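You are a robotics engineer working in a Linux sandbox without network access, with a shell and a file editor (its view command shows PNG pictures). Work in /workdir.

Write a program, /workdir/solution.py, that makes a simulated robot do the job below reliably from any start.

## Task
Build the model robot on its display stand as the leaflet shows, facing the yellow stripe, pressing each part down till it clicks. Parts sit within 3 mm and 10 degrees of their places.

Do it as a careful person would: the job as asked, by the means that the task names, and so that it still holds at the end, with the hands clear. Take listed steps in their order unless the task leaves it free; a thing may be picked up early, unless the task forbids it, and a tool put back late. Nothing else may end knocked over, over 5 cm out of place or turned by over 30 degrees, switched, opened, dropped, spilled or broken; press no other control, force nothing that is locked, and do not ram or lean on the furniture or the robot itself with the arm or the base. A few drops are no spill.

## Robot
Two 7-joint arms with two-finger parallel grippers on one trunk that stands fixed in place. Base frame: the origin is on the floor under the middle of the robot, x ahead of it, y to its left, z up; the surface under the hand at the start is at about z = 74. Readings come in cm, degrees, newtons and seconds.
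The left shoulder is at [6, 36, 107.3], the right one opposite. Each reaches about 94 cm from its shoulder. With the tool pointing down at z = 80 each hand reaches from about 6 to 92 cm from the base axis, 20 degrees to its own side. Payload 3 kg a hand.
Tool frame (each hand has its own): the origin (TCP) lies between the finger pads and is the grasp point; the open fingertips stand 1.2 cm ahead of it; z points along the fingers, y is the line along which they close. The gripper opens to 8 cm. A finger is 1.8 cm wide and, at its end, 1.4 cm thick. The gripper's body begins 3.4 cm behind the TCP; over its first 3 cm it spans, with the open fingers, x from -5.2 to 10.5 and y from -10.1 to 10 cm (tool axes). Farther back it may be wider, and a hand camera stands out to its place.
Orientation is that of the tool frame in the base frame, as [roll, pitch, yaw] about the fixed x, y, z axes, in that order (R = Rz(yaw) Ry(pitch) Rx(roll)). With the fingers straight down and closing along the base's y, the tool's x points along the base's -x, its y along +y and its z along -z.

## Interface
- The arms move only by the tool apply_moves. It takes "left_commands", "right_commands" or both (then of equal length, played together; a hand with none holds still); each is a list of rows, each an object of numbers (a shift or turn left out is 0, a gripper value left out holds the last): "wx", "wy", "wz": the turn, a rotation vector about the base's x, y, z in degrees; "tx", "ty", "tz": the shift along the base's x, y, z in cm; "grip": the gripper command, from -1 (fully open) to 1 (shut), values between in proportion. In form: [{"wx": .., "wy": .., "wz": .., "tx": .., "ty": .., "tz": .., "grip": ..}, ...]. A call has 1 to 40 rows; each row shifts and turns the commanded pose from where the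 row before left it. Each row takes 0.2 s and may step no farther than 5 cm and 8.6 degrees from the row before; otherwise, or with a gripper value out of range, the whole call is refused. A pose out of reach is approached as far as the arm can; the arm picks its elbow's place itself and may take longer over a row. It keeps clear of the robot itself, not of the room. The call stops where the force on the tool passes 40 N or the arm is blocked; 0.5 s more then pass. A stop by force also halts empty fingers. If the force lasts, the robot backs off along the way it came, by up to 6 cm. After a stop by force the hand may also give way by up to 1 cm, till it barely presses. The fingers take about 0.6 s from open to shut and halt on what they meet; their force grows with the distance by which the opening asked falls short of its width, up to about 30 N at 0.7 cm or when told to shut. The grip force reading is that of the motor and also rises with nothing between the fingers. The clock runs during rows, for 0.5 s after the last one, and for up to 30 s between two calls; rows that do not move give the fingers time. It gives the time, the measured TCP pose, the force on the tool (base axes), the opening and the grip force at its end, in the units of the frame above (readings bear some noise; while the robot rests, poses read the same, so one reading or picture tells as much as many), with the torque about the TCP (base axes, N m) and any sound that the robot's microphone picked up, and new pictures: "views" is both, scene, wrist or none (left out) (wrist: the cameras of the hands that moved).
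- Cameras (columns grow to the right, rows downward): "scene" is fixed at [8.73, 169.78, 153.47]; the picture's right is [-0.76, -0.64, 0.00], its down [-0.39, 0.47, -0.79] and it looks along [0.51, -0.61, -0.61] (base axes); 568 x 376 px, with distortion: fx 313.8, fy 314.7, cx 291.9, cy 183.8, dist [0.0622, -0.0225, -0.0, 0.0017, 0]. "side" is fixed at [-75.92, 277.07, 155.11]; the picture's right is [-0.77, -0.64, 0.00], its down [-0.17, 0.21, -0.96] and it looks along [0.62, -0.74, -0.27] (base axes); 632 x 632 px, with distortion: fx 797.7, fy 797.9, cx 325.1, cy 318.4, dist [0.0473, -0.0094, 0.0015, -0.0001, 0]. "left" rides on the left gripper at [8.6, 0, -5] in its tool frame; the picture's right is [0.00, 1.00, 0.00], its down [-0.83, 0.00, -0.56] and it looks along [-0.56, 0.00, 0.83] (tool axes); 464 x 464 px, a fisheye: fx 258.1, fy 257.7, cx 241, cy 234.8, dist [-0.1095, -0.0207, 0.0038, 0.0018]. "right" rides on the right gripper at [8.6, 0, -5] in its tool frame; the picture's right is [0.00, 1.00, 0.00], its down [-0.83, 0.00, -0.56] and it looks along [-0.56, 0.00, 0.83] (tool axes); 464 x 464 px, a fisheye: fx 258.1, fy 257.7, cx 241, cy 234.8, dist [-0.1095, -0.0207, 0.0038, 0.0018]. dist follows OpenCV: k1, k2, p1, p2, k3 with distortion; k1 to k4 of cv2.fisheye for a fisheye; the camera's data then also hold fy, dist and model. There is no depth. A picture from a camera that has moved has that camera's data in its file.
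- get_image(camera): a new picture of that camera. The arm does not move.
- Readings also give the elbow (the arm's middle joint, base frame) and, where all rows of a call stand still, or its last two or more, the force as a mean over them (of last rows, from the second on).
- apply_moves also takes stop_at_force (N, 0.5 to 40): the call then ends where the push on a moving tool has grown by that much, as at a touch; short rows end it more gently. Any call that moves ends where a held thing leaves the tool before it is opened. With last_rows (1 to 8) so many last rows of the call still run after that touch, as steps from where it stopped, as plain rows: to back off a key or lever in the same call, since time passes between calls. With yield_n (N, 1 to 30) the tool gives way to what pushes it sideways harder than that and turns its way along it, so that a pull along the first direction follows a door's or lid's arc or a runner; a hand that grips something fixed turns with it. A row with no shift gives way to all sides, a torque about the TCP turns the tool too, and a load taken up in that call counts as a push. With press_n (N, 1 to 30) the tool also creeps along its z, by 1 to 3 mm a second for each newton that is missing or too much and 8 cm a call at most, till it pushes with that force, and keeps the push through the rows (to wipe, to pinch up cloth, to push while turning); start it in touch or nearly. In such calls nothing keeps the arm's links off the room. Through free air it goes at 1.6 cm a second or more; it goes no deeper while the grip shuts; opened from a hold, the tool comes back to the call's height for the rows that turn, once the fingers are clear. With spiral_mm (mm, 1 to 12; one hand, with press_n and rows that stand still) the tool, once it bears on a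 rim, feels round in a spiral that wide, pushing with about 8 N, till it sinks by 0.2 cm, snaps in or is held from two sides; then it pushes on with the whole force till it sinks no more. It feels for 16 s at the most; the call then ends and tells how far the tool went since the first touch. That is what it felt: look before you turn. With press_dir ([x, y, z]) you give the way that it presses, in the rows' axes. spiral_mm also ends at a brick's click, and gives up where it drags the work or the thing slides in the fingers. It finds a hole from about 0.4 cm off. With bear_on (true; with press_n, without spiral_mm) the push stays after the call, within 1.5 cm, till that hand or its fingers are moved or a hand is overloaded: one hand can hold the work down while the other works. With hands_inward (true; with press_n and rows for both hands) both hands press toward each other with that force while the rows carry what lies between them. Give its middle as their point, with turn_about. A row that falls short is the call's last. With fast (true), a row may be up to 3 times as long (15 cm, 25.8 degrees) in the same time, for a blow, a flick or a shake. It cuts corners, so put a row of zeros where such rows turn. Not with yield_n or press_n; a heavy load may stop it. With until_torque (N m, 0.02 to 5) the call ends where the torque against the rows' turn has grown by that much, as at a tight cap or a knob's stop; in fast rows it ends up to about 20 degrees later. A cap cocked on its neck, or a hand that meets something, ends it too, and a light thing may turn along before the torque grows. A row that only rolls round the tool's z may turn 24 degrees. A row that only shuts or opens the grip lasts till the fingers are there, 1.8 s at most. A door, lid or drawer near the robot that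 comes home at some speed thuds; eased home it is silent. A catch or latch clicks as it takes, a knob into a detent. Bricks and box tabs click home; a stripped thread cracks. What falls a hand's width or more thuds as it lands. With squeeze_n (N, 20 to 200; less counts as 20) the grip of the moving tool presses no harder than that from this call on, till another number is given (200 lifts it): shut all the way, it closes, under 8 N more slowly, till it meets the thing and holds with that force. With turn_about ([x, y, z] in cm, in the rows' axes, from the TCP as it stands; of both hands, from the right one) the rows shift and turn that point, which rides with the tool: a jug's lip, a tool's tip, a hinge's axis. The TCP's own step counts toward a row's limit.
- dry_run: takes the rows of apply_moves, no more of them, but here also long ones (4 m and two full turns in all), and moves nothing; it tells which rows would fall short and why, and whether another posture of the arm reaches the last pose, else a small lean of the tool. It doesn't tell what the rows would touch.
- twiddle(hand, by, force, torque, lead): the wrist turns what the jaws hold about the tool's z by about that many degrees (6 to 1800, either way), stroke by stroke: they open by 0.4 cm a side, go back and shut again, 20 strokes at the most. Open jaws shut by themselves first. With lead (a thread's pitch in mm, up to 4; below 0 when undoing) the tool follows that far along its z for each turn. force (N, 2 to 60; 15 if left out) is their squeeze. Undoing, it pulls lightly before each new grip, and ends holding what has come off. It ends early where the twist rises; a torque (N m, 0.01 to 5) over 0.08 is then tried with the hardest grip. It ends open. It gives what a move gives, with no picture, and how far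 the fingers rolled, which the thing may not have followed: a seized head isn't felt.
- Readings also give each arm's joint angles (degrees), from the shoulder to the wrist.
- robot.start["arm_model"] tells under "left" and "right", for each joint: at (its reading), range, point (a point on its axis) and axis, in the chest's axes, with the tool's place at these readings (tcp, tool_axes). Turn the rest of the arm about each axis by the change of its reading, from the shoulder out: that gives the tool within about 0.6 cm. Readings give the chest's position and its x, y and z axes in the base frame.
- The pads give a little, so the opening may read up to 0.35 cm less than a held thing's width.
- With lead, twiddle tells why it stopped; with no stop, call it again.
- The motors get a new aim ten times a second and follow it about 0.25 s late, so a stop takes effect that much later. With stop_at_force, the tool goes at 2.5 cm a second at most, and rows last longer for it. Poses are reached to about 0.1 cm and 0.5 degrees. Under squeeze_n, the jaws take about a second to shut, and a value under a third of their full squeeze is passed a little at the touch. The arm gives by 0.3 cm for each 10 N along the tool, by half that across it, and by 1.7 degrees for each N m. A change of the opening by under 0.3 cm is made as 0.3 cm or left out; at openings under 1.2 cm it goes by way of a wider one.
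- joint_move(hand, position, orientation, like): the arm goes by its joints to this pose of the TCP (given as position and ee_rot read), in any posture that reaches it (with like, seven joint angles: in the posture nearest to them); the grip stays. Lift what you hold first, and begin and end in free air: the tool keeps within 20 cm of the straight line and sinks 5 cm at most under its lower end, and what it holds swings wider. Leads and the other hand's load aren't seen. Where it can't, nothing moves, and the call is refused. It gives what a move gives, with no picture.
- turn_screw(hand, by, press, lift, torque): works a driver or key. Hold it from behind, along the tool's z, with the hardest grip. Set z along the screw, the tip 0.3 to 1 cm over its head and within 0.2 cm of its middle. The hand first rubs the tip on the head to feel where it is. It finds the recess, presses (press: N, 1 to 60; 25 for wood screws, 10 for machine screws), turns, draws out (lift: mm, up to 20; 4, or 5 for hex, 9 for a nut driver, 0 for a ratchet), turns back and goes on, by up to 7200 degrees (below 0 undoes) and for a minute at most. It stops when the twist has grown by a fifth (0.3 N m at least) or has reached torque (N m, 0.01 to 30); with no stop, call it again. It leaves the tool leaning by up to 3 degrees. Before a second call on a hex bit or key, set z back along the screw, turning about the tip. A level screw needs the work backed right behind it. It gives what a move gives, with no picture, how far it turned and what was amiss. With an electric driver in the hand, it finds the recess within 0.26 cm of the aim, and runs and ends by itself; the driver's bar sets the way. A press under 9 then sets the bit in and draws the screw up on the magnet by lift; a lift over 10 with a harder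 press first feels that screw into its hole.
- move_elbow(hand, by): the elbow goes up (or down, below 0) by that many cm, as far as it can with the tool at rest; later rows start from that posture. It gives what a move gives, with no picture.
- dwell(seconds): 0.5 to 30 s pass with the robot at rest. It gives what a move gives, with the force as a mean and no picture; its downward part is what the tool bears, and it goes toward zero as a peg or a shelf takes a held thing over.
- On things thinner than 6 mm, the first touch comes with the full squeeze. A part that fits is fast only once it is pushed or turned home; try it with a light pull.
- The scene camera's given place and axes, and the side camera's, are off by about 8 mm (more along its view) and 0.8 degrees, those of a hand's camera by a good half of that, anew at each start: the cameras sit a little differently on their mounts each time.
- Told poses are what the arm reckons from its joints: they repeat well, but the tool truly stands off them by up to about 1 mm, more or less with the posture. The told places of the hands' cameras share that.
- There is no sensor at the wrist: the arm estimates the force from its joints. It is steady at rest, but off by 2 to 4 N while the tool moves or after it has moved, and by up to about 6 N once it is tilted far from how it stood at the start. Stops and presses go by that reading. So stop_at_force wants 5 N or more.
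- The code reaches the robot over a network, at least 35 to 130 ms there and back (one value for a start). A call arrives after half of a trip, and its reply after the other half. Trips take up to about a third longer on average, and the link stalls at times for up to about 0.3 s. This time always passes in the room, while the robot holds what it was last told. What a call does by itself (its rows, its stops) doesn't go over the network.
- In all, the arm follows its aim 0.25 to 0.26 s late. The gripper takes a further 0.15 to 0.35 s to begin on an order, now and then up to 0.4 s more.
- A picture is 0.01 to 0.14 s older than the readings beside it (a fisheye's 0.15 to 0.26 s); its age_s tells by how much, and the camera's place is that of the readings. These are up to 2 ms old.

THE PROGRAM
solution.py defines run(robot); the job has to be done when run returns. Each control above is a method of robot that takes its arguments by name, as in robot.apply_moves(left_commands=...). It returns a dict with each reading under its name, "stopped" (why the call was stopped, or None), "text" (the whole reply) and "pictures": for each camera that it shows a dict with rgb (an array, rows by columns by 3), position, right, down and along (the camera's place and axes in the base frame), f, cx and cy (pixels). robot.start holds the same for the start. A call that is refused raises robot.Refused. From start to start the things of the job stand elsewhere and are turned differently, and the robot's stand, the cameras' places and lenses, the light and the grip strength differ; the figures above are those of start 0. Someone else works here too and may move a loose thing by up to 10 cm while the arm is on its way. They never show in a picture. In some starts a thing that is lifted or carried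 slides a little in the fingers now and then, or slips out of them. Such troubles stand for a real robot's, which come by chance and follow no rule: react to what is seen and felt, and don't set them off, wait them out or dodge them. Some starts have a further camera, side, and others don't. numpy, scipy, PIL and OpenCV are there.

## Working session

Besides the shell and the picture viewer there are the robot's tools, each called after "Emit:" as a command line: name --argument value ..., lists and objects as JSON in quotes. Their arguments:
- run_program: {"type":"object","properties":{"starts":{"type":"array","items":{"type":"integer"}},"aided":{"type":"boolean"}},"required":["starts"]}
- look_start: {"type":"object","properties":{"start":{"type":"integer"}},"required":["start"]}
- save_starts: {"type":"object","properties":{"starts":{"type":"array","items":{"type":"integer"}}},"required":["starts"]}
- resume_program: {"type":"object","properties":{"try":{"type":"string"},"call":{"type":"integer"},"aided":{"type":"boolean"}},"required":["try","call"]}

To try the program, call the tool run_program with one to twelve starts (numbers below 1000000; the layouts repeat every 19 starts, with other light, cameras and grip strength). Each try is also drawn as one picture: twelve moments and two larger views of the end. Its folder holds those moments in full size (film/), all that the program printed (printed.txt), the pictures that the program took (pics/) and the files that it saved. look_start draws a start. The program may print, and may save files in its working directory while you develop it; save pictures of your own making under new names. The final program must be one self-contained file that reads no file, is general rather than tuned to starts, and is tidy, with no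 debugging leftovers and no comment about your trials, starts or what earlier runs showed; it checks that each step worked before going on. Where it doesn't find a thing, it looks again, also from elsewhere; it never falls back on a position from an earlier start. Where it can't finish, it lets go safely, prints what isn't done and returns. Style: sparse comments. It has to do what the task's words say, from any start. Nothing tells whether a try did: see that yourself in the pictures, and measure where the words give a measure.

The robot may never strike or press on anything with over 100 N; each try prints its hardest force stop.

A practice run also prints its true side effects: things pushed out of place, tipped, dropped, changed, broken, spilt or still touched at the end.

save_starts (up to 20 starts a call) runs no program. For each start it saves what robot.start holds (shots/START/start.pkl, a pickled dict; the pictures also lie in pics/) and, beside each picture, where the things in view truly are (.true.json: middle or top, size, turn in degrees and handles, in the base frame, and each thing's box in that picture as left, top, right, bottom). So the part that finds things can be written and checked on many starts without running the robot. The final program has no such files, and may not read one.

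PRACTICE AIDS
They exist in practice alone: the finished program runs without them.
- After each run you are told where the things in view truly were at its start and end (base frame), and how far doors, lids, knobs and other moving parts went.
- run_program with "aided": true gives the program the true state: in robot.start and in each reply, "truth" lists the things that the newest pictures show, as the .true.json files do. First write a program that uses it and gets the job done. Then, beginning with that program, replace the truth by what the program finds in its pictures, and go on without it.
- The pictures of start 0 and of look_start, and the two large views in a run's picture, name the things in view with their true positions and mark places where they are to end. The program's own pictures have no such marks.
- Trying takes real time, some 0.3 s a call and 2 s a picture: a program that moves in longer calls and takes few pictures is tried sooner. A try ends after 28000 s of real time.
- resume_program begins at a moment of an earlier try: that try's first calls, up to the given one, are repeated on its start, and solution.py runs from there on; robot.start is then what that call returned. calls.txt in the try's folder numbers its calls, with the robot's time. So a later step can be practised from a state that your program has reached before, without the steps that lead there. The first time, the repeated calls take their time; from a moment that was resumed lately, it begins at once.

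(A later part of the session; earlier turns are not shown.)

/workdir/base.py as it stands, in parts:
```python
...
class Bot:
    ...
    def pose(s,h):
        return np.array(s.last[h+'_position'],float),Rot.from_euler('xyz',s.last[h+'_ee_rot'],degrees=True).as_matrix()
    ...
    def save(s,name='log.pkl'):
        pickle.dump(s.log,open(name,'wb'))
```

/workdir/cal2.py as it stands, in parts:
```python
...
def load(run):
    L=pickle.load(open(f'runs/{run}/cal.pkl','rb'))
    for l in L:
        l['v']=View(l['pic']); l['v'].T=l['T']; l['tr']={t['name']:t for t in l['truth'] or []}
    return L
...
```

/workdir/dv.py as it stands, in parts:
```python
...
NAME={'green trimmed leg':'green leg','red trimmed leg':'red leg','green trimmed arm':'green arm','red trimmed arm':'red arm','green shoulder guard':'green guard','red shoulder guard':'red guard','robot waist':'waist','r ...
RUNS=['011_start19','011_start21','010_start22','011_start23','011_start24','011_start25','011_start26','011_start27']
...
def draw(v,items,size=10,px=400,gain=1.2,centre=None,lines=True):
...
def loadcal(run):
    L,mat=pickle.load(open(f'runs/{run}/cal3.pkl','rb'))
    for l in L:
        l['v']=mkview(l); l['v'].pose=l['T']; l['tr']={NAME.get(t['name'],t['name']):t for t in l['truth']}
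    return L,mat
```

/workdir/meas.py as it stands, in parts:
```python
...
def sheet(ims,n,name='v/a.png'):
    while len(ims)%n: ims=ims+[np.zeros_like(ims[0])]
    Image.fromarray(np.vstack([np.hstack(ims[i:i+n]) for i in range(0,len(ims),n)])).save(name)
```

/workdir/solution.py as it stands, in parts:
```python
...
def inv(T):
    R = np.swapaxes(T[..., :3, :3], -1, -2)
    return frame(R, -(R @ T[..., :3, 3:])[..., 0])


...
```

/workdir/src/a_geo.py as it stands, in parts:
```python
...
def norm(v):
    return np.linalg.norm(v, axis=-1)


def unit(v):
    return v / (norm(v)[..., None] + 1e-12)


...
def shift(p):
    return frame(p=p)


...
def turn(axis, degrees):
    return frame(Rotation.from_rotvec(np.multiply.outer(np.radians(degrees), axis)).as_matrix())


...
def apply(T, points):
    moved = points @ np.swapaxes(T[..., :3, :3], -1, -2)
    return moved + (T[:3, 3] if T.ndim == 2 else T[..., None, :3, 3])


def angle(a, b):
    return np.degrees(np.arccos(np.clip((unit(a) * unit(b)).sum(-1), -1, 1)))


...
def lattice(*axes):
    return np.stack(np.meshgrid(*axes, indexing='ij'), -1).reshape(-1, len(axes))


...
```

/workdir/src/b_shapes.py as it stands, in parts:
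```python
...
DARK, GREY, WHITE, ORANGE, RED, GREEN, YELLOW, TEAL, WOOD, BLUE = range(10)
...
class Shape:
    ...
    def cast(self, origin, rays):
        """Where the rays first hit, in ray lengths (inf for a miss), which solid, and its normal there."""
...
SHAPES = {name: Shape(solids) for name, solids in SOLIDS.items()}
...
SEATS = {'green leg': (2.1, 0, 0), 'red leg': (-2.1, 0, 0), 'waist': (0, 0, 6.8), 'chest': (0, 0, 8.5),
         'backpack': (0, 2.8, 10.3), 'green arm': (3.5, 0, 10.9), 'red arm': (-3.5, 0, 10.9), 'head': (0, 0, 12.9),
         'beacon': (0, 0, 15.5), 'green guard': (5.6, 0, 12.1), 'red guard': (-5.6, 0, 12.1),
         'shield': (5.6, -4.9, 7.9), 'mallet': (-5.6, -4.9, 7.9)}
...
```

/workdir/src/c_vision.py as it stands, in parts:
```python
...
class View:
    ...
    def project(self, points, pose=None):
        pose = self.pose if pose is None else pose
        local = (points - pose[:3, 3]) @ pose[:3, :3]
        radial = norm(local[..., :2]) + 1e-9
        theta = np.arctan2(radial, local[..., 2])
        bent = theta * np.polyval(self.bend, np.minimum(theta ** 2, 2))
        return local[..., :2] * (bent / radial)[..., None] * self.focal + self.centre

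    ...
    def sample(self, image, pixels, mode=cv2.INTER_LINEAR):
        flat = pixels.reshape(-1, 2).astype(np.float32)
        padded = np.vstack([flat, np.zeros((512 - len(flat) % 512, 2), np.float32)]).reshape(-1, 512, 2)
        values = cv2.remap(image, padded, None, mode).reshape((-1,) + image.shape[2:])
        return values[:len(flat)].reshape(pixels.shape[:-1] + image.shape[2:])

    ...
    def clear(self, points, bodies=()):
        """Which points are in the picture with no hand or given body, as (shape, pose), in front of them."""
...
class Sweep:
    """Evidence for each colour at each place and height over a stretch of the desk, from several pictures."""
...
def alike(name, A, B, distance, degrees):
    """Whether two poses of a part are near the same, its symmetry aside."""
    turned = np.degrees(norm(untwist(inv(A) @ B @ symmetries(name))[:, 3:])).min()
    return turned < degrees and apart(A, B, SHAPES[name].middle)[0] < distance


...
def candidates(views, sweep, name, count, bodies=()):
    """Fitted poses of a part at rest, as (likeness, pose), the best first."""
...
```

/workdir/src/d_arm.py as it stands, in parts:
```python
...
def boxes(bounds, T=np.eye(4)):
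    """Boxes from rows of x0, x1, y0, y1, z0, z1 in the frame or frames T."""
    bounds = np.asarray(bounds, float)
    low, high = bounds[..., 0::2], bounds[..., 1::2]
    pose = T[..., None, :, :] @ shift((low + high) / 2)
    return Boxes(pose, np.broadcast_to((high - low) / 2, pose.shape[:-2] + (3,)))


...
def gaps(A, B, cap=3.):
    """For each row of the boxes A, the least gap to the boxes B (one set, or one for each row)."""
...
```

View /workdir/start0/pics/000_scene.png

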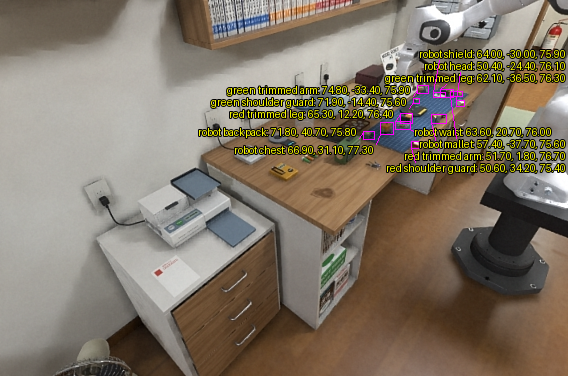

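```bash
cd /workdir && cat > d6.py <<'E'
from dv import *
L,mat=loadcal('011_start19')
for l in L: print(l['tag'],l['hand'],l['v'].eye, end=' | ')
tr={}
for l in L: tr.update(l['tr'])
for n,t in tr.items(): print(n,{k:v for k,v in t.items() if k not in('name',)})
E
python3 d6.py; cat meas.py | head -40
```

```text
start left [ 43.92  27.85 110.65] | start right [ 39.17 -22.87 105.54] | stand left [59.75  4.65 91.72] | stand left [64.77 -3.37 93.43] | stand left [67.1   4.11 93.43] | stand left [71.07 -0.36 93.48] | survey left [ 57.35   8.26 101.43] | survey left [ 57.39  22.36 101.26] | survey left [ 57.47  36.29 101.36] | red trimmed arm left [46.5   5.03 91.55] | red trimmed arm left [60.7   6.41 89.2 ] | red trimmed leg left [68.76 17.44 91.37] | red trimmed leg left [55.43 12.44 89.23] | robot waist left [58.17 17.71 90.96] | robot waist left [64.06 30.72 88.57] | robot chest left [64.05 36.73 92.29] | robot chest left [61.63 22.51 89.88] | red shoulder guard left [47.36 28.98 90.41] | red shoulder guard left [46.06 43.3  88.01] | robot backpack left [66.56 43.88 90.74] | robot backpack left [78.17 40.14 90.76] | stand right [58.83 -5.09 92.6 ] | stand right [69.85 -4.04 94.43] | stand right [62.43  2.41 94.46] | stand right [71.34  2.83 94.49] | survey right [ 56.46  -8.36 102.11] | survey right [ 56.36 -22.29 102.07] | survey right [ 56.28 -36.3  102.  ] | green shoulder guard right [ 65.58 -18.27  91.36] | green shoulder guard right [ 79.53 -14.01  91.2 ] | robot head right [ 57.07 -27.87  91.78] | robot head right [ 44.05 -21.01  91.68] | yellow beacon right [ 63.73 -25.35  88.79] | yellow beacon right [ 82.47 -24.54  91.21] | robot shield right [ 70.53 -33.32  91.63] | robot shield right [ 54.65 -35.92  89.04] | green trimmed arm right [ 68.68 -37.36  91.67] |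 green trimmed arm right [ 82.38 -33.13  91.62] | green trimmed leg right [ 68.72 -39.98  91.95] | green trimmed leg right [ 52.81 -42.42  89.5 ] | robot mallet right [ 51.28 -41.75  91.24] | robot mallet right [ 57.07 -26.48  88.93] | red leg {'centre': [65.3, 12.2, 76.4], 'size': [3.2, 4.8, 7.5], 'yaw': 19.0, 'tilt': 90, 'foot_top_z': [74.8, 78.0]}
green leg {'centre': [62.1, -36.5, 76.3], 'size': [3.2, 4.8, 7.5], 'yaw': -95.0, 'tilt': 92, 'foot_top_z': [74.6, 78.0]}
waist {'centre': [63.6, 20.7, 76.0], 'size': [6.4, 3.4, 2.4], 'yaw': -170.0, 'tilt': 0, 'foot_top_z': [74.8, 77.2]}
chest {'centre': [66.9, 31.1, 77.3], 'size': [8.6, 5.3, 5.1], 'yaw': 91.0, 'tilt': 0, 'foot_top_z': [74.8, 79.9]}
backpack {'centre': [71.8, 40.7, 75.8], 'size': [3.8, 2.0, 4.6], 'yaw': -78.0, 'tilt': 90, 'foot_top_z': [74.8, 76.8]}
red arm {'centre': [51.7, 1.8, 76.7], 'size': [4.0, 6.8, 6.6], 'yaw': 107.0, 'tilt': 91, 'foot_top_z': [74.6, 78.8]}
red guard {'centre': [50.6, 34.2, 75.4], 'size': [2.8, 3.0, 1.6], 'yaw': -64.0, 'tilt': 17, 'foot_top_z': [74.0, 76.7]}
green arm {'centre': [74.8, -33.4, 75.9], 'size': [4.0, 6.8, 6.6], 'yaw': -7.0, 'tilt': 60, 'foot_top_z': [72.5, 79.3]}
green guard {'centre': [71.9, -14.4, 75.6], 'size': [2.8, 3.0, 1.6], 'yaw': -109.0, 'tilt': 0, 'foot_top_z': [74.8, 76.4]}
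head {'centre': [50.4, -24.4, 76.1], 'size': [3.0, 2.8, 3.2], 'yaw': -23.0, 'tilt': 19, 'foot_top_z': [74.0, 78.3]}
beacon {'centre': [74.9, -25.0, 75.5], 'size': [1.6, 1.6, 2.0], 'yaw': -22.0, 'tilt': 90, 'foot_top_z': [74.5, 76.6]}
shield {'centre': [64.0, -30.0, 75.9], 'size': [4.0, 2.3, 6.0], 'yaw': 102.0, 'tilt': 90, 'foot_top_z': [74.8, 77.0]}
mallet {'centre': [57.4, -37.7, 75.6], 'size': [1.6, 3.0, 5.6], 'yaw': 41.0, 'tilt': 89, 'foot_top_z': [74.7, 76.4]}
blue craft board {'centre': [63.5, 0.0, 76.2], 'size': [88.0, 24.0, 4.5], 'yaw': -90.0, 'tilt': 0, 'foot_top_z': [74.0, 78.5]}
stand {'centre': [67.0, 0.0, 75.8], 'size': [14.0, 12.0, 2.1], 'yaw': -90.0, 'tilt': 0, 'foot_top_z': [74.8, 76.9]}
calculator clear button {'centre': [79.1, 19.1, 75.6], 'handles': [[79.1, 19.1, 75.7]], 'moves': 'slides', 'axis': [0.0, 0.0, -1.0], 'now': -0.0, 'shut_open': [0.0, 0.2]}
calculator plus button {'centre': [79.1, 11.0, 75.6], 'handles': [[79.1, 11.0, 75.7]], 'moves': 'slides', 'axis': [0.0, 0.0, -1.0], 'now': -0.0, 'shut_open': [0.0, 0.2]}
calculator zero button {'centre': [79.1, 16.4, 75.6], 'handles': [[79.1, 16.4, 75.7]], 'moves': 'slides', 'axis': [0.0, 0.0, -1.0], 'now': -0.0, 'shut_open': [0.0, 0.2]}
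calculator equals button {'centre': [79.1, 13.7, 75.6], 'handles': [[79.1, 13.7, 75.7]], 'moves': 'slides', 'axis': [0.0, 0.0, -1.0], 'now': -0.0, 'shut_open': [0.0, 0.2]}
wind-up radio crank {'centre': [70.5, 58.6, 83.9], 'handles': [[70.6, 57.5, 84.8]], 'moves': 'turns', 'axis': [0.0, 0.0, -1.0], 'pivot': [70.3, 61.9, 82.8], 'now': -0.0, 'shut_open': [0.0, 360.0]}
fifty yen coin {'centre': [81.1, 31.2, 74.5], 'size': [2.1, 2.1, 0.2], 'yaw': 141.0, 'tilt': 0, 'foot_top_z': [74.4, 74.6]}
ten yen coin {'centre': [81.0, 38.7, 74.5], 'size': [2.4, 2.4, 0.2], 'yaw': 110.0, 'tilt': 0, 'foot_top_z': [74.4, 74.6]}
spares drawer {'centre': [63.1, -70.4, 102.4], 'handles': [[63.1, -63.5, 104.0]], 'moves': 'slides', 'axis': [0.0, 1.0, 0.0], 'now': 0.0, 'shut_open': [0.0, 9.5]}
right pencil drawer {'centre': [69.2, -8.8, 65.2], 'handles': [[50.0, -8.7, 68.1]], 'moves': 'slides', 'axis': [-1.0, 0.0, 0.0], 'now': 0.0, 'shut_open': [0.0, 30.0]}
five hundred yen coin {'centre': [83.4, 36.1, 74.5], 'size': [2.6, 2.6, 0.2], 'yaw': 16.0, 'tilt': 0, 'foot_top_z': [74.4, 74.6]}
left pencil drawer {'centre': [69.2, 39.7, 65.2], 'handles': [[50.0, 39.8, 68.1]], 'moves': 'slides', 'axis': [-1.0, 0.0, 0.0], 'now': 0.0, 'shut_open': [0.0, 30.0]}
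bunch of keys {'centre': [57.2, 60.1, 74.3], 'size': [7.0, 6.4, 0.7], 'yaw': -17.0, 'tilt': 0, 'foot_top_z': [74.0, 74.7]}
wind-up radio mode switch {'centre': [67.0, 59.5, 77.1], 'handles': [[66.9, 59.5, 77.1]], 'moves': 'slides', 'axis': [0.06, -1.0, 0.0], 'now': 0.0, 'shut_open': [0.0, 1.6]}
robot leaflet {'centre': [87.9, -23.0, 87.3], 'size': [42.0, 19.3, 26.5], 'yaw': -90.0, 'tilt': 0, 'foot_top_z': [74.0, 100.5]}
cash box left dial {'centre': [98.1, -19.2, 78.0], 'handles': [[97.4, -19.2, 78.0]], 'moves': 'turns', 'axis': [1.0, 0.0, 0.0], 'pivot': [99.0, -19.2, 78.0], 'now': 0.0, 'shut_open': [0.0, 324.0]}
folded glasses {'centre': [70.8, -61.2, 76.1], 'size': [13.8, 5.0, 4.1], 'yaw': 25.0, 'tilt': 0, 'foot_top_z': [74.0, 78.1]}
from vis import *
from PIL import Image
def ortho(v,o,a,b,w,h,res=60,ticks=True,gain=1.0,step=1.0):
    o=np.array(o,float);a=np.array(a,float);b=np.array(b,float)
    X,Y=np.meshgrid((np.arange(int(w*res))+.5)/res-w/2,h/2-(np.arange(int(h*res))+.5)/res)
    im=v.sample(v.project(o+X[...,None]*a+Y[...,None]*b),mode=cv2.INTER_CUBIC)
    im=np.ascontiguousarray(np.clip(255*(np.maximum(im,0)/255)**(1/gain),0,255).astype(np.uint8))
    if ticks:
        for x in np.arange(-int(w/2),w/2+.01,step):
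            for y in np.arange(-int(h/2),h/2+.01,step):
                c=(int((x+w/2)*res),int((h/2-y)*res))
                cv2.drawMarker(im,c,(255,0,255) if (x or y) else (0,255,255),cv2.MARKER_CROSS,7,1)
    return im
def sheet(ims,n,name='v/a.png'):
    while len(ims)%n: ims=ims+[np.zeros_like(ims[0])]
    Image.fromarray(np.vstack([np.hstack(ims[i:i+n]) for i in range(0,len(ims),n)])).save(name)
```

```bash
cd /workdir && cat > d7.py <<'E'
from dv import *
def groundf(mat):
    def g(points):
        l=np.abs(apply(inv(mat),points)[:,:2])
        return MAT_TOP-MAT_THICKNESS*np.clip((l-(12,44)).max(1)/2.5,0,1)
    return g
def overlap(a,A,b,B):
    return gaps(boxes(SHAPES[a].bounds+[.2,-.2]*3,A[None]),boxes(SHAPES[b].bounds+[.2,-.2]*3,B),1.)[0]<0
if __name__=='__main__':
  for run in sys.argv[1:] or RUNS:
    L,mat=loadcal(run); t0=time.time()
    V=[l['v'] for l in L if l['tag'] in('survey',)]
    tr={}
    for l in L:
        if l['tag'] in('start','survey','stand'): tr.update(l['tr'])
    S=shift(np.array(tr['stand']['centre'])*[1,1,0]+[0,0,76.2])@turn(Z,-90)
    sw=Sweep(V,mat[:2,3]-(16,48),mat[:2,3]+(15,48),groundf(mat)); t1=time.time()
    C=[]
    for n in SEATS:
        C+=[(lk,n,T) for lk,T in candidates(V,sw,n,8)]
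    C.sort(key=lambda c:-c[0].score); got={'stand':(None,S)}
    for lk,n,T in C:
        if n not in got and not any(overlap(n,T,m,U) for m,(_,U) in got.items()): got[n]=(lk,T)
    print(run,round(t1-t0,1),round(time.time()-t1,1))
    ims=[]
    for n in SEATS:
        if n not in got: print('  ',n,'NONE'); continue
        lk,T=got[n]; c=apply(T,SHAPES[n].middle); e=norm(c-tr[n]['centre']) if n in tr else -1
        tilt=angle(T[:3,2],Z)
        if e>.4 or abs(tilt-tr[n]['tilt'])>10: print(f'   {n:12s} e={e:.2f} tilt {tilt:.0f}/{tr[n]["tilt"] if n in tr else -1} q={lk.quality:.2f} c={lk.colour:.2f} ed={lk.edges:.2f}',c-mat[:3,3])
        v=min(V,key=lambda v:norm(v.eye-c)); ims.append(draw(v,[(SHAPES[n],T)],11,220))
    print('   q',np.array([got[n][0].quality for n in SEATS if n in got]))
    sheet(ims,7,f'v/det_{run}.png')
    pickle.dump({n:g[1] for n,g in got.items()},open(f'runs/{run}/det.pkl','wb'))
E
time python3 d7.py
```

```text
011_start19 0.8 9.6
   head         e=35.28 tilt 138/19 q=0.61 c=1.41 ed=0.14 [15.67 -3.99  0.76]
   beacon       e=72.54 tilt 179/90 q=0.25 c=0.29 ed=0.15 [14.87 47.46  0.12]
   q [0.96 0.88 0.85 0.91 0.59 0.69 0.76 0.61 0.25 1.   1.07 1.27 0.95]
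011_start21 0.7 9.2
   head         e=39.56 tilt 136/0 q=0.62 c=1.41 ed=0.15 [15.8  -3.97  0.58]
   beacon       e=80.97 tilt 179/93 q=0.24 c=0.27 ed=0.15 [14.81 47.47  0.16]
   shield       e=20.34 tilt 63/90 q=0.55 c=1.12 ed=0.17 [ 15.03 -13.02   0.13]
   q [0.68 0.81 0.83 0.77 0.83 0.8  0.72 0.62 0.24 0.98 1.14 0.55 0.94]
010_start22 0.7 9.5
   head         e=42.04 tilt 140/0 q=0.55 c=1.32 ed=0.11 [15.5  -4.06  0.86]
   beacon       e=85.22 tilt 178/90 q=0.23 c=0.21 ed=0.15 [14.76 47.43  0.16]
   q [0.77 0.73 0.86 0.71 0.75 0.91 0.78 0.55 0.23 0.91 1.16 1.2  0.87]
011_start23 0.7 8.7
   head         e=18.98 tilt 141/0 q=0.64 c=1.31 ed=0.21 [ 15.58 -11.58   0.69]
   beacon       e=70.73 tilt 179/90 q=0.24 c=0.37 ed=0.12 [14.76 47.53  0.17]
   q [0.69 0.58 0.78 0.71 0.66 0.86 0.73 0.64 0.24 1.05 0.96 1.22 0.94]
011_start24 0.7 9.5
   head         e=20.65 tilt 149/0 q=0.43 c=1.00 ed=0.10 [ 15.08 -11.9    0.67]
   beacon       e=82.90 tilt 179/159 q=0.22 c=0.22 ed=0.15 [14.76 47.47  0.13]
   shield       e=21.77 tilt 60/90 q=0.54 c=1.03 ed=0.20 [14.73 -3.91  0.17]
   q [0.78 0.79 0.76 0.79 0.67 0.8  0.81 0.43 0.22 1.02 1.12 0.54 0.88]
011_start25 0.7 8.6
   waist        e=0.35 tilt 137/0 q=0.88 c=1.28 ed=0.45 [-2.35 27.98  0.9 ]
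   chest        e=7.28 tilt 1/0 q=0.70 c=0.96 ed=0.37 [ 6.23 25.08  2.7 ]
   head         e=43.14 tilt 145/20 q=0.50 c=1.25 ed=0.08 [15.42 -4.11  0.65]
   beacon       e=63.34 tilt 178/90 q=0.28 c=0.37 ed=0.16 [14.77 47.53  0.12]
   q [0.75 0.73 0.88 0.7  0.63 0.82 0.81 0.5  0.28 0.98 0.99 1.31 0.89]
011_start26 0.7 8.7
   waist        e=0.31 tilt 140/0 q=0.82 c=1.29 ed=0.39 [ 8.   22.54  0.94]
   backpack NONE
   head         e=43.68 tilt 138/0 q=0.58 c=1.37 ed=0.12 [15.72 -4.    0.6 ]
   beacon       e=64.69 tilt 176/90 q=0.31 c=0.36 ed=0.19 [12.81 34.07  0.64]
   q [0.72 0.66 0.82 0.87 0.81 0.66 0.58 0.31 0.96 1.2  1.29 0.93]
011_start27 0.7 8.8
   head         e=34.24 tilt 136/0 q=0.68 c=1.43 ed=0.20 [15.47 -5.28  0.82]
   beacon       e=77.21 tilt 178/90 q=0.29 c=0.29 ed=0.19 [14.71 47.51  0.13]
   q [0.73 0.66 0.54 0.77 0.57 0.89 0.85 0.68 0.29 1.02 1.16 1.18 0.99]
real	1m40.735s
user	2m8.137s
sys	0m1.698s
```

```bash
cd /workdir && cat > d8.py <<'E'
from dv import *
ims=[]
for run in RUNS[:4]:
    L,mat=loadcal(run)
    V=[l['v'] for l in L if l['tag'] in('survey',)]
    xs,ys=np.arange(22,-17,-.07),np.arange(50,-50,-.07)
    P=lattice(xs,ys,[0.])+mat[:3,3]
    W=np.array([v.clear(P)*unit(v.eye-P)[:,2]**40 for v in V]); k=W.argmax(0)
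    im=np.zeros((len(P),3))
    for i,v in enumerate(V): im[k==i]=v.sample(v.rgb,v.project(P[k==i]))
    ims.append(np.uint8(np.clip(im,0,255)).reshape(len(xs),-1,3))
sheet(ims[:3],1)
E
python3 d8.py
```

```text
(no output)
```

View /workdir/v/a.png

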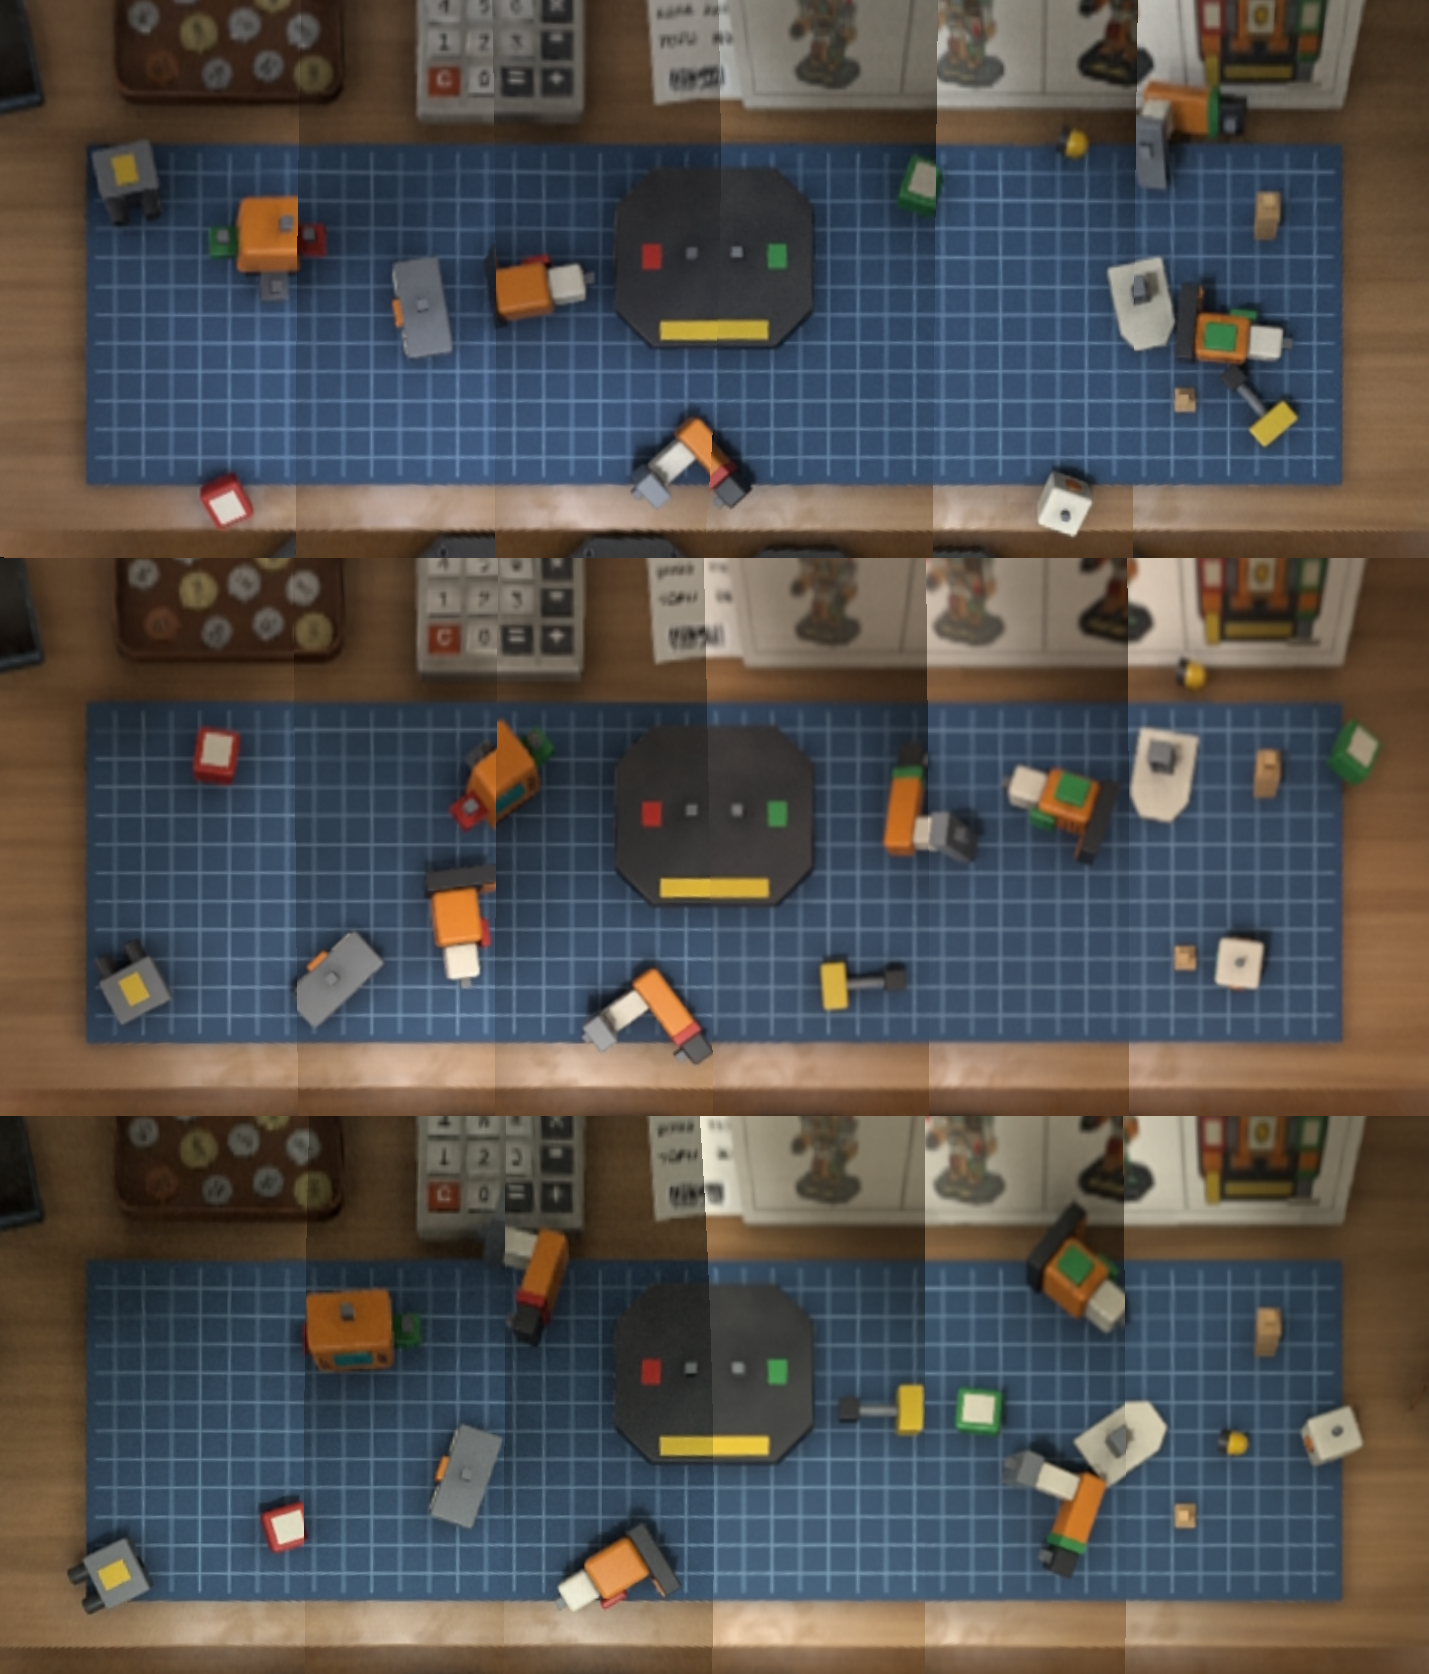

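View /workdir/v/det_011_start26.png

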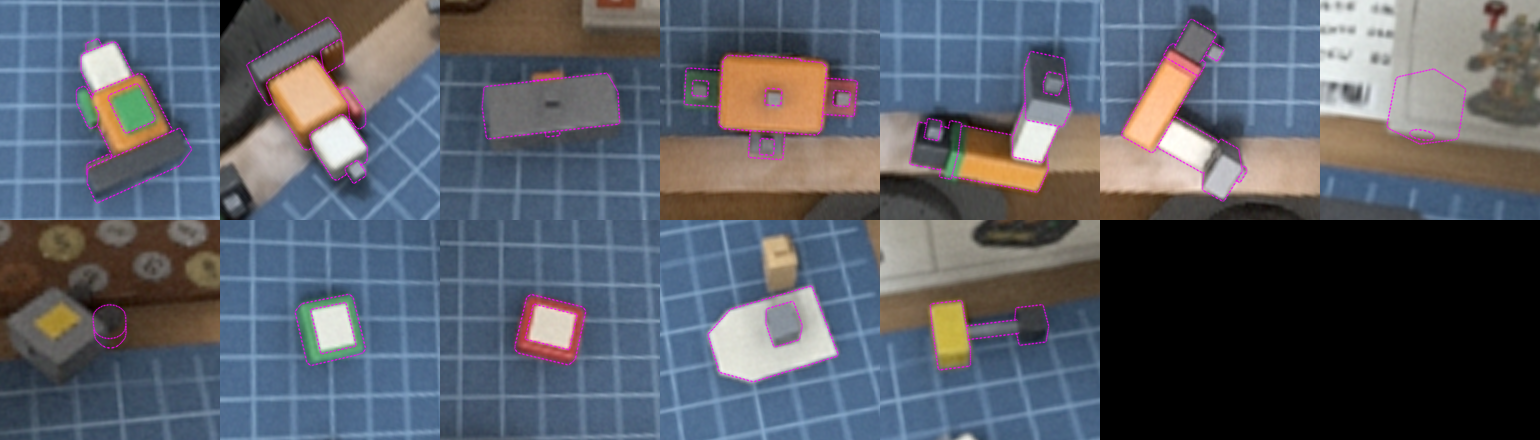

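```bash
cd /workdir && cat > d9.py <<'E'
from d7 import *
for run in sys.argv[1:] or RUNS:
    L,mat=loadcal(run); t0=time.time(); ims=[]; out={}
    for tn,n in NAME.items():
        ls=[l for l in L if l['tag']==tn]
        if not ls: continue
        V=[l['v'] for l in ls]; t=[l['tr'][n] for l in ls if n in l['tr']][0]; c=np.array(t['centre'])
        sw=Sweep(V,c[:2]-1.5,c[:2]+1.5,groundf(mat),cell=.2)
        f=candidates(V,sw,n,10)
        if not f: print(run,n,'NONE'); ims+=[draw(v,[],9,190,centre=c) for v in V]; continue
        lk,T=f[0]; e=norm(apply(T,SHAPES[n].middle)-c); tilt=angle(T[:3,2],Z)
        second=[x for x in f if not alike(n,T,x[1],.5,15)]
        if e>.25 or abs(tilt-t['tilt'])>6 or (second and second[0][0].quality>lk.quality-.1): print(f'{run} {n:12s} e={e:.2f} tilt {tilt:.0f}/{t["tilt"]} q={lk.quality:.2f} c={lk.colour:.2f} ed={lk.edges:.2f}', second and f'second {second[0][0].quality:.2f} {angle(second[0][1][:3,2],Z):.0f}')
        ims+=[draw(v,[(SHAPES[n],T)],2.4*SHAPES[n].radius,190) for v in V]; out[n]=T
    print(run,round(time.time()-t0,1)); sheet(ims,8,f'v/close_{run}.png'); pickle.dump(out,open(f'runs/{run}/close.pkl','wb'))
E
time python3 d9.py
```

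```text
011_start19 backpack     e=0.06 tilt 91/90 q=0.70 c=1.10 ed=0.34 second 0.63 88
011_start19 head         e=0.52 tilt 162/19 q=0.99 c=1.34 ed=0.54 second 0.95 17
011_start19 5.5
011_start21 waist        e=0.06 tilt 1/0 q=0.96 c=1.36 ed=0.50 second 0.93 172
011_start21 backpack     e=0.10 tilt 89/90 q=0.72 c=1.09 ed=0.36 second 0.65 87
011_start21 head         e=0.39 tilt 95/0 q=0.78 c=1.10 ed=0.41 second 0.76 84
011_start21 5.8
010_start22 backpack     e=0.11 tilt 89/90 q=0.65 c=0.99 ed=0.32 second 0.57 89
010_start22 head         e=0.09 tilt 1/0 q=1.05 c=1.31 ed=0.61 second 1.01 177
010_start22 5.7
011_start23 green guard  e=0.06 tilt 10/18 q=1.02 c=1.35 ed=0.57 second 0.77 20
011_start23 waist        e=0.71 tilt 179/0 q=0.86 c=1.34 ed=0.41 second 0.86 1
011_start23 head         e=0.13 tilt 2/0 q=0.93 c=1.18 ed=0.54 second 0.89 91
011_start23 6.0
011_start24 head         e=0.09 tilt 1/0 q=0.89 c=1.16 ed=0.50 second 0.82 87
011_start24 5.7
011_start25 waist        e=0.08 tilt 1/0 q=0.77 c=1.10 ed=0.40 second 0.70 143
011_start25 chest NONE
011_start25 backpack     e=0.05 tilt 89/90 q=0.64 c=0.96 ed=0.32 second 0.57 88
011_start25 head         e=0.58 tilt 158/20 q=0.89 c=1.22 ed=0.49 second 0.90 22
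011_start25 5.6
011_start26 green arm    e=0.26 tilt 60/60 q=0.74 c=1.06 ed=0.39 []
011_start26 waist        e=0.05 tilt 1/0 q=0.86 c=1.24 ed=0.45 second 0.79 169
011_start26 backpack     e=0.06 tilt 91/91 q=0.76 c=1.12 ed=0.39 second 0.69 89
011_start26 head         e=0.06 tilt 1/0 q=0.84 c=1.15 ed=0.46 second 0.80 1
011_start26 5.8
011_start27 waist        e=0.69 tilt 159/20 q=0.73 c=1.11 ed=0.36 second 0.73 21
011_start27 5.8
real	1m9.194s
user	1m8.910s
sys	0m1.616s
```

View /workdir/v/close_011_start19.png

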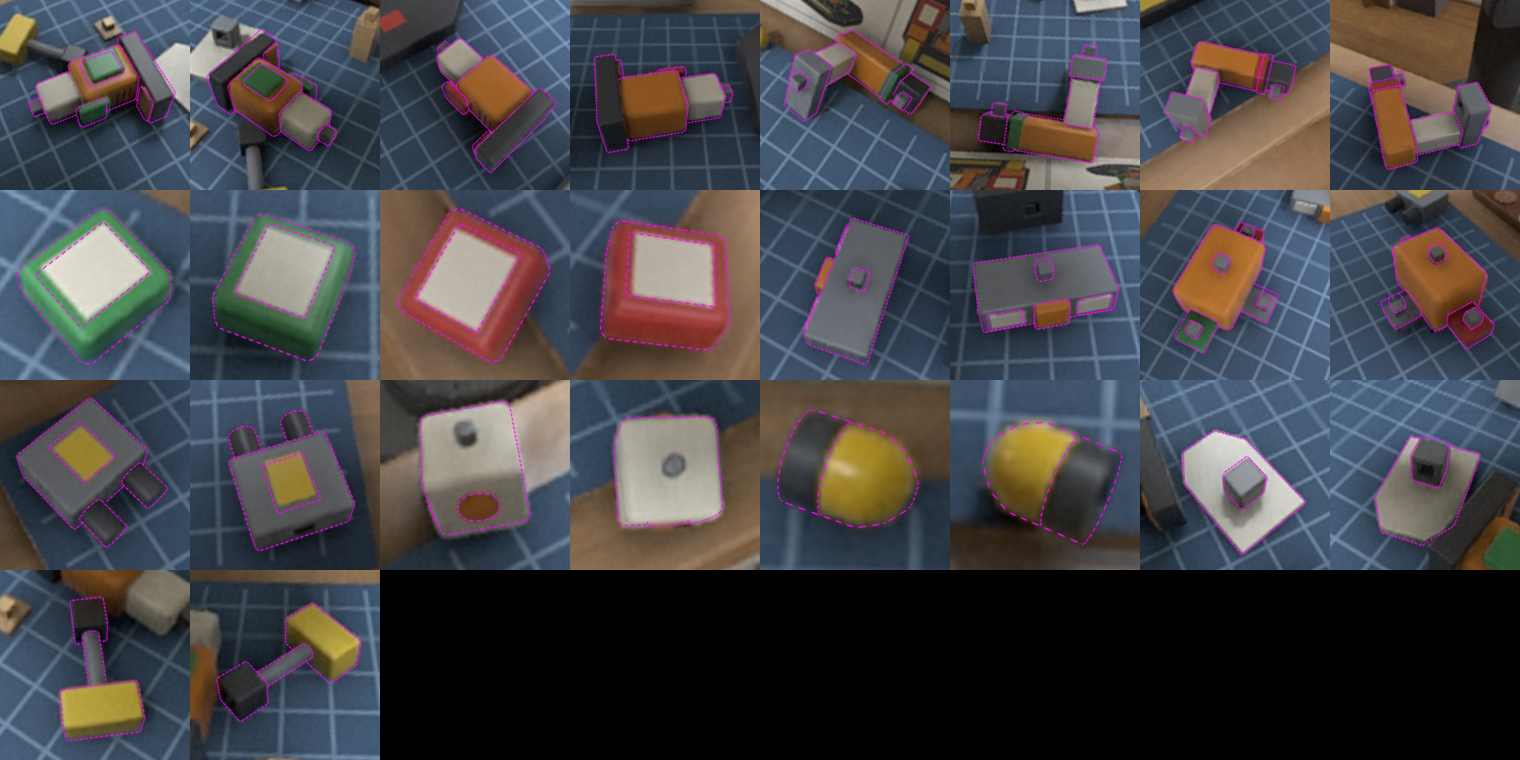

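View /workdir/v/close_011_start21.png

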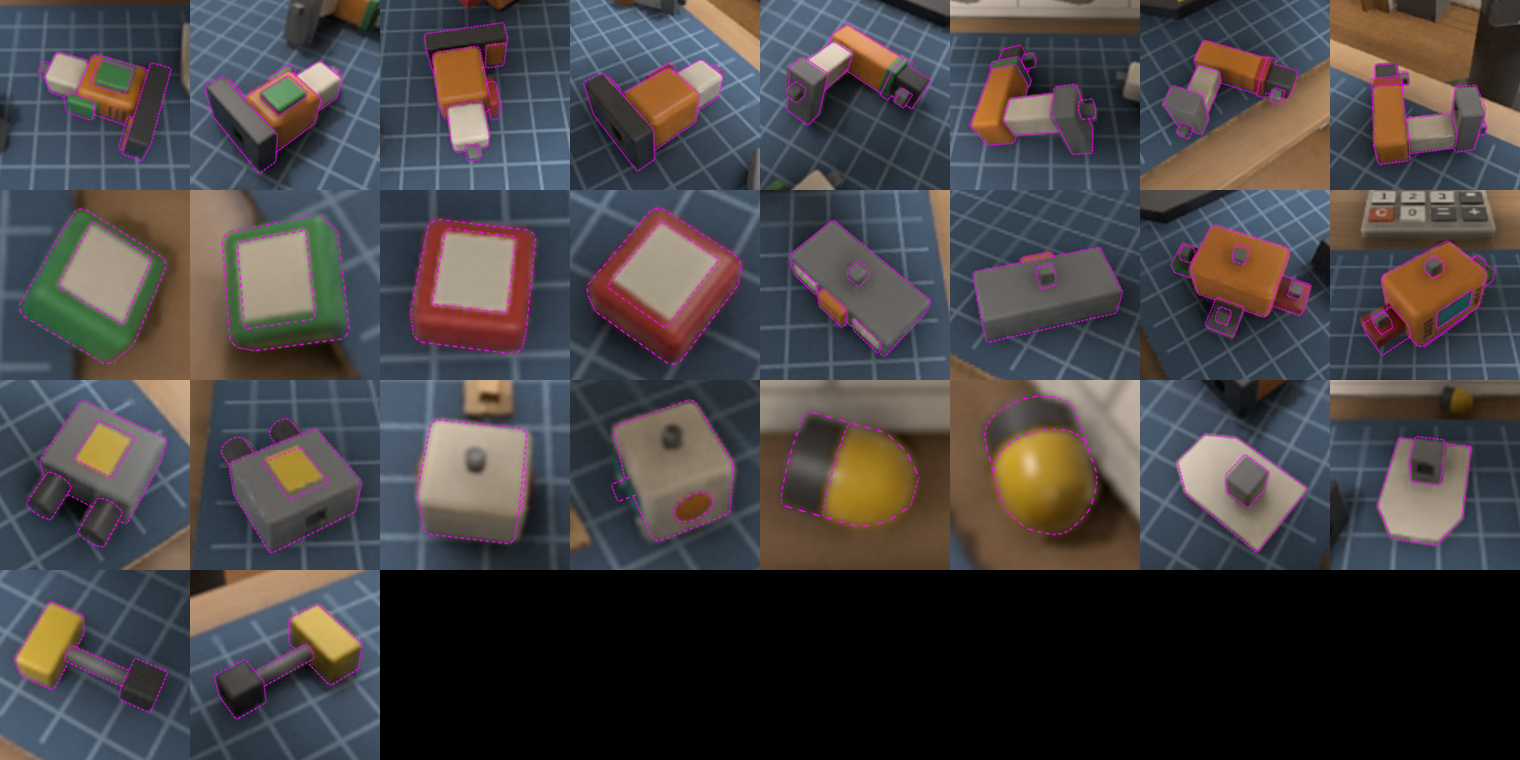

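```bash
cd /workdir && cat > d10.py <<'E'
from dv import *
import json
T={}
for s in range(19):
    tr={}
    for f in glob.glob(f'shots/{s}/pics/*.true.json')+glob.glob(f'shots/{s}/*.true.json'):
        j=json.load(open(f)); j=j if isinstance(j,list) else j.get('things',j)
        for t in j: tr[NAME.get(t['name'],t['name'])]=t
    S=np.array(tr['stand']['centre']) if 'stand' in tr else None
    print(s,S)
    for n in SEATS:
        if n in tr and S is not None: c=np.array(tr[n]['centre'])-S+[3.5,0,0]; T.setdefault(n,[]).append(f"{tr[n]['tilt']}@{c[0]:.0f},{c[1]:.0f}")
for n in T: print(n,' '.join(T[n]))
E
python3 d10.py | tr '\n' ';' | sed 's/;\([a-z]\)/\n\1/g'
```

```text
0 None;1 [62.   5.  75.8];2 [72.   0.  75.8];3 [ 72.  -10.   75.8];4 None;5 [77.   5.  75.8];6 [ 57.  -10.   75.8];7 None;8 None;9 [67.   0.  75.8];10 None;11 [ 72.  -10.   75.8];12 None;13 None;14 None;15 None;16 None;17 [72.  10.  75.8];18 [72.   0.  75.8]
green leg 92@-6,-8 92@4,-24 92@10,-26 92@-11,-34 92@8,-29 92@-10,-12 92@-11,-13 92@-6,-17 92@-1,-22
red leg 90@-12,20 90@-4,18 90@-10,7 90@-8,2 90@-9,8 90@-10,15 87@-14,12 90@-7,-6 90@-10,26
waist 0@8,17 0@-7,26 0@-3,18 0@-9,11 0@-2,28 0@-9,26 0@8,13 15@-13,14 0@-7,2
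chest 0@-3,14 0@6,15 0@6,25 0@-4,29 0@6,25 0@0,26 0@6,32 0@-7,2 0@6,25
backpack 90@-7,39 90@-8,40 90@-10,42 90@-8,42 90@11,33 90@-9,39 90@-10,42 90@-2,45 90@1,45
green arm 70@-2,-16 70@4,-16 70@-6,-22 70@4,-20 70@4,-17 60@-1,-45 70@-10,-36 70@8,-14 70@7,-16
red arm 91@-10,4 91@-11,5 92@10,14 0@5,14 91@-4,18 104@-15,6 91@-10,-4 91@3,14 91@7,17
head 0@9,-35 0@-6,-37 0@-1,-43 0@-5,-10 20@1,-45 0@-11,-39 0@11,-12 0@11,-43 0@-11,-8
beacon 90@11,-26 93@14,-34 90@-1,-36 159@-13,-30 90@13,-16 90@-6,-24 134@14,-34 90@11,-26 90@0,-34
green guard 26@-12,-22 22@8,-44 0@1,-19 0@4,-14 0@-10,-20 0@7,-15 0@1,-26 0@-2,-22 0@7,-24
red guard 0@-2,31 0@8,35 0@-7,30 0@-8,19 0@-12,28 0@-12,31 0@-7,17 30@-13,29 0@-3,36
shield 90@-12,-31 90@7,-32 90@-1,-29 90@11,-25 90@-8,-38 90@7,-26 101@-13,-25 90@-4,-30 83@-13,-39
mallet 89@-9,-40 89@-8,-10 89@1,-12 89@-9,-40 88@11,-24 89@-0,-22 89@10,-42 89@-6,-37 101@11,-30;
```

```bash
cd /workdir && cat > d11.py <<'E'
from d7 import *
def rays(v,uv):
    a=(uv-v.centre)/v.focal; td=norm(a)+1e-9; th=np.linspace(0,1.4,400)
    th=np.interp(td,th*np.polyval(v.bend,th*th),th)
    return np.concatenate([a*(np.sin(th)/td)[...,None],np.cos(th)[...,None]],-1)@v.pose[:3,:3].T
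UV=lattice(np.arange(464.),np.arange(464.))[:,::-1]
def labels(v,items):
    D=rays(v,UV); best=np.full(len(UV),np.inf); lab=np.full(len(UV),-1)
    for sh,T in items:
        c=apply(T,sh.middle)-v.eye; i=np.flatnonzero((D@c>0)&(norm(np.cross(D,c))<sh.radius)); I=inv(T)
        d,w,_=sh.cast(apply(I,v.eye),D[i]@I[:3,:3].T); ok=d<best[i]; best[i[ok]]=d[ok]; lab[i[ok]]=sh.colours[w[ok]]
    G=v.eye+D*((74.8-v.eye[2])/np.minimum(D[:,2],-1e-3))[:,None]
    return lab.reshape(464,464),G.reshape(464,464,3)
if __name__=='__main__':
  data=[]
  for ri,run in enumerate(RUNS):
    L,mat=loadcal(run); P={}
    for tn,n in NAME.items():
        ls=[l for l in L if l['tag']==tn]
        if not ls: continue
        V=[l['v'] for l in ls]; t=[l['tr'][n] for l in ls if n in l['tr']][0]; c=np.array(t['centre'])
        sw=Sweep(V,c[:2]-1.5,c[:2]+1.5,groundf(mat),cell=.2)
        f=[x for x in candidates(V,sw,n,14) if abs(angle(x[1][:3,2],Z)-t['tilt'])<15]
        if f: P[n]=fit(V,SHAPES[n],f[0][1],(3,2,1.5))
    P['stand']=shift(mat[:3,3]+[3.5,0,1.4])@turn(Z,-90)
    pickle.dump(P,open(f'runs/{run}/ref.pkl','wb'))
    for l in L:
        if l['tag']=='start': continue
        v=l['v']; n=NAME.get(l['tag'],l['tag'])
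        if n=='chest' and run.endswith('25'): continue
        lab,G=labels(v,[(SHAPES[m],T) for m,T in P.items()])
        ok=v.clear(G.reshape(-1,3)).reshape(464,464)
        G=G-mat[:3,3]
        lab[(lab<0)&(np.abs(G[...,0])<11.5)&(np.abs(G[...,1])<30)]=BLUE
        lab[(lab<0)&(np.abs(G[...,0])<13.8)&(np.abs(G[...,0])>12.8)&(np.abs(G[...,1])<47)]=WOOD
        for k in range(10):
            m=cv2.erode((lab==k).astype(np.uint8),np.ones((4,4)))>0; t=v.tone[m&ok]
            t=t[np.random.permutation(len(t))[:150]]; data.append(np.c_[t,np.full(len(t),k),np.full(len(t),ri)])
  data=np.vstack(data); np.save('v/tones.npy',data)
  for k in range(10):
    t=data[data[:,3]==k][:,:3]; print(k,len(t),np.percentile(t,[5,25,50,75,95],axis=0).T.ravel())
  ims=[]
  for ax,rng in (((0,1),(-.9,1.7,-2,.4)),((0,2),(-.9,1.7,-1.3,1.5)),((1,2),(-2,.4,-1.3,1.5))):
    im=np.full((520,520,3),(200,170,200),np.uint8); d=data[np.random.permutation(len(data))[:60000]]
    u=np.clip((d[:,ax[0]]-rng[0])/(rng[1]-rng[0])*520,0,519).astype(int); w=np.clip((rng[3]-d[:,ax[1]])/(rng[3]-rng[2])*520,0,519).astype(int)
    im[w,u]=PAINT[d[:,3].astype(int)]; ims.append(im)
  sheet(ims,3)
E
time python3 d11.py
```

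```text
0 48620 [ 0.15  0.24  0.26  0.28  0.32 -0.3  -0.25 -0.23 -0.2  -0.09 -1.17 -0.61 -0.3  -0.12  0.21]
1 48819 [ 0.2   0.23  0.25  0.26  0.3  -0.3  -0.24 -0.22 -0.2  -0.16 -0.67 -0.24  0.09  0.34  0.59]
2 48400 [ 0.26  0.29  0.31  0.32  0.35 -0.4  -0.35 -0.33 -0.31 -0.27 -0.04  0.45  0.74  0.9   1.04]
3 47874 [ 0.58  0.7   0.75  0.78  0.82 -1.21 -1.09 -0.97 -0.83 -0.59 -0.72 -0.24  0.14  0.41  0.65]
4 29492 [ 0.73  1.06  1.2   1.29  1.37 -0.4  -0.34 -0.3  -0.24 -0.12 -1.25 -0.8  -0.5  -0.29  0.08]
5 40169 [-0.5  -0.39 -0.32 -0.24  0.01 -0.82 -0.76 -0.71 -0.64 -0.45 -0.62 -0.17  0.11  0.39  0.6 ]
6 45750 [ 0.37  0.41  0.42  0.45  0.5  -1.39 -1.27 -1.19 -1.05 -0.8  -0.19  0.43  0.66  0.79  0.99]
7 5913 [-0.89 -0.8  -0.68 -0.43 -0.07 -0.33 -0.23 -0.21 -0.19 -0.16 -0.47 -0.29 -0.09  0.13  0.3 ]
8 49050 [ 0.41  0.47  0.51  0.53  0.55 -0.62 -0.58 -0.55 -0.48 -0.38 -0.58 -0.15  0.23  0.49  0.75]
9 49050 [-0.04 -0.01  0.    0.03  0.07 -0.07 -0.03 -0.    0.01  0.04 -0.47 -0.08  0.06  0.2   0.42]
real	3m21.358s
user	5m20.340s
sys	0m2.231s
```

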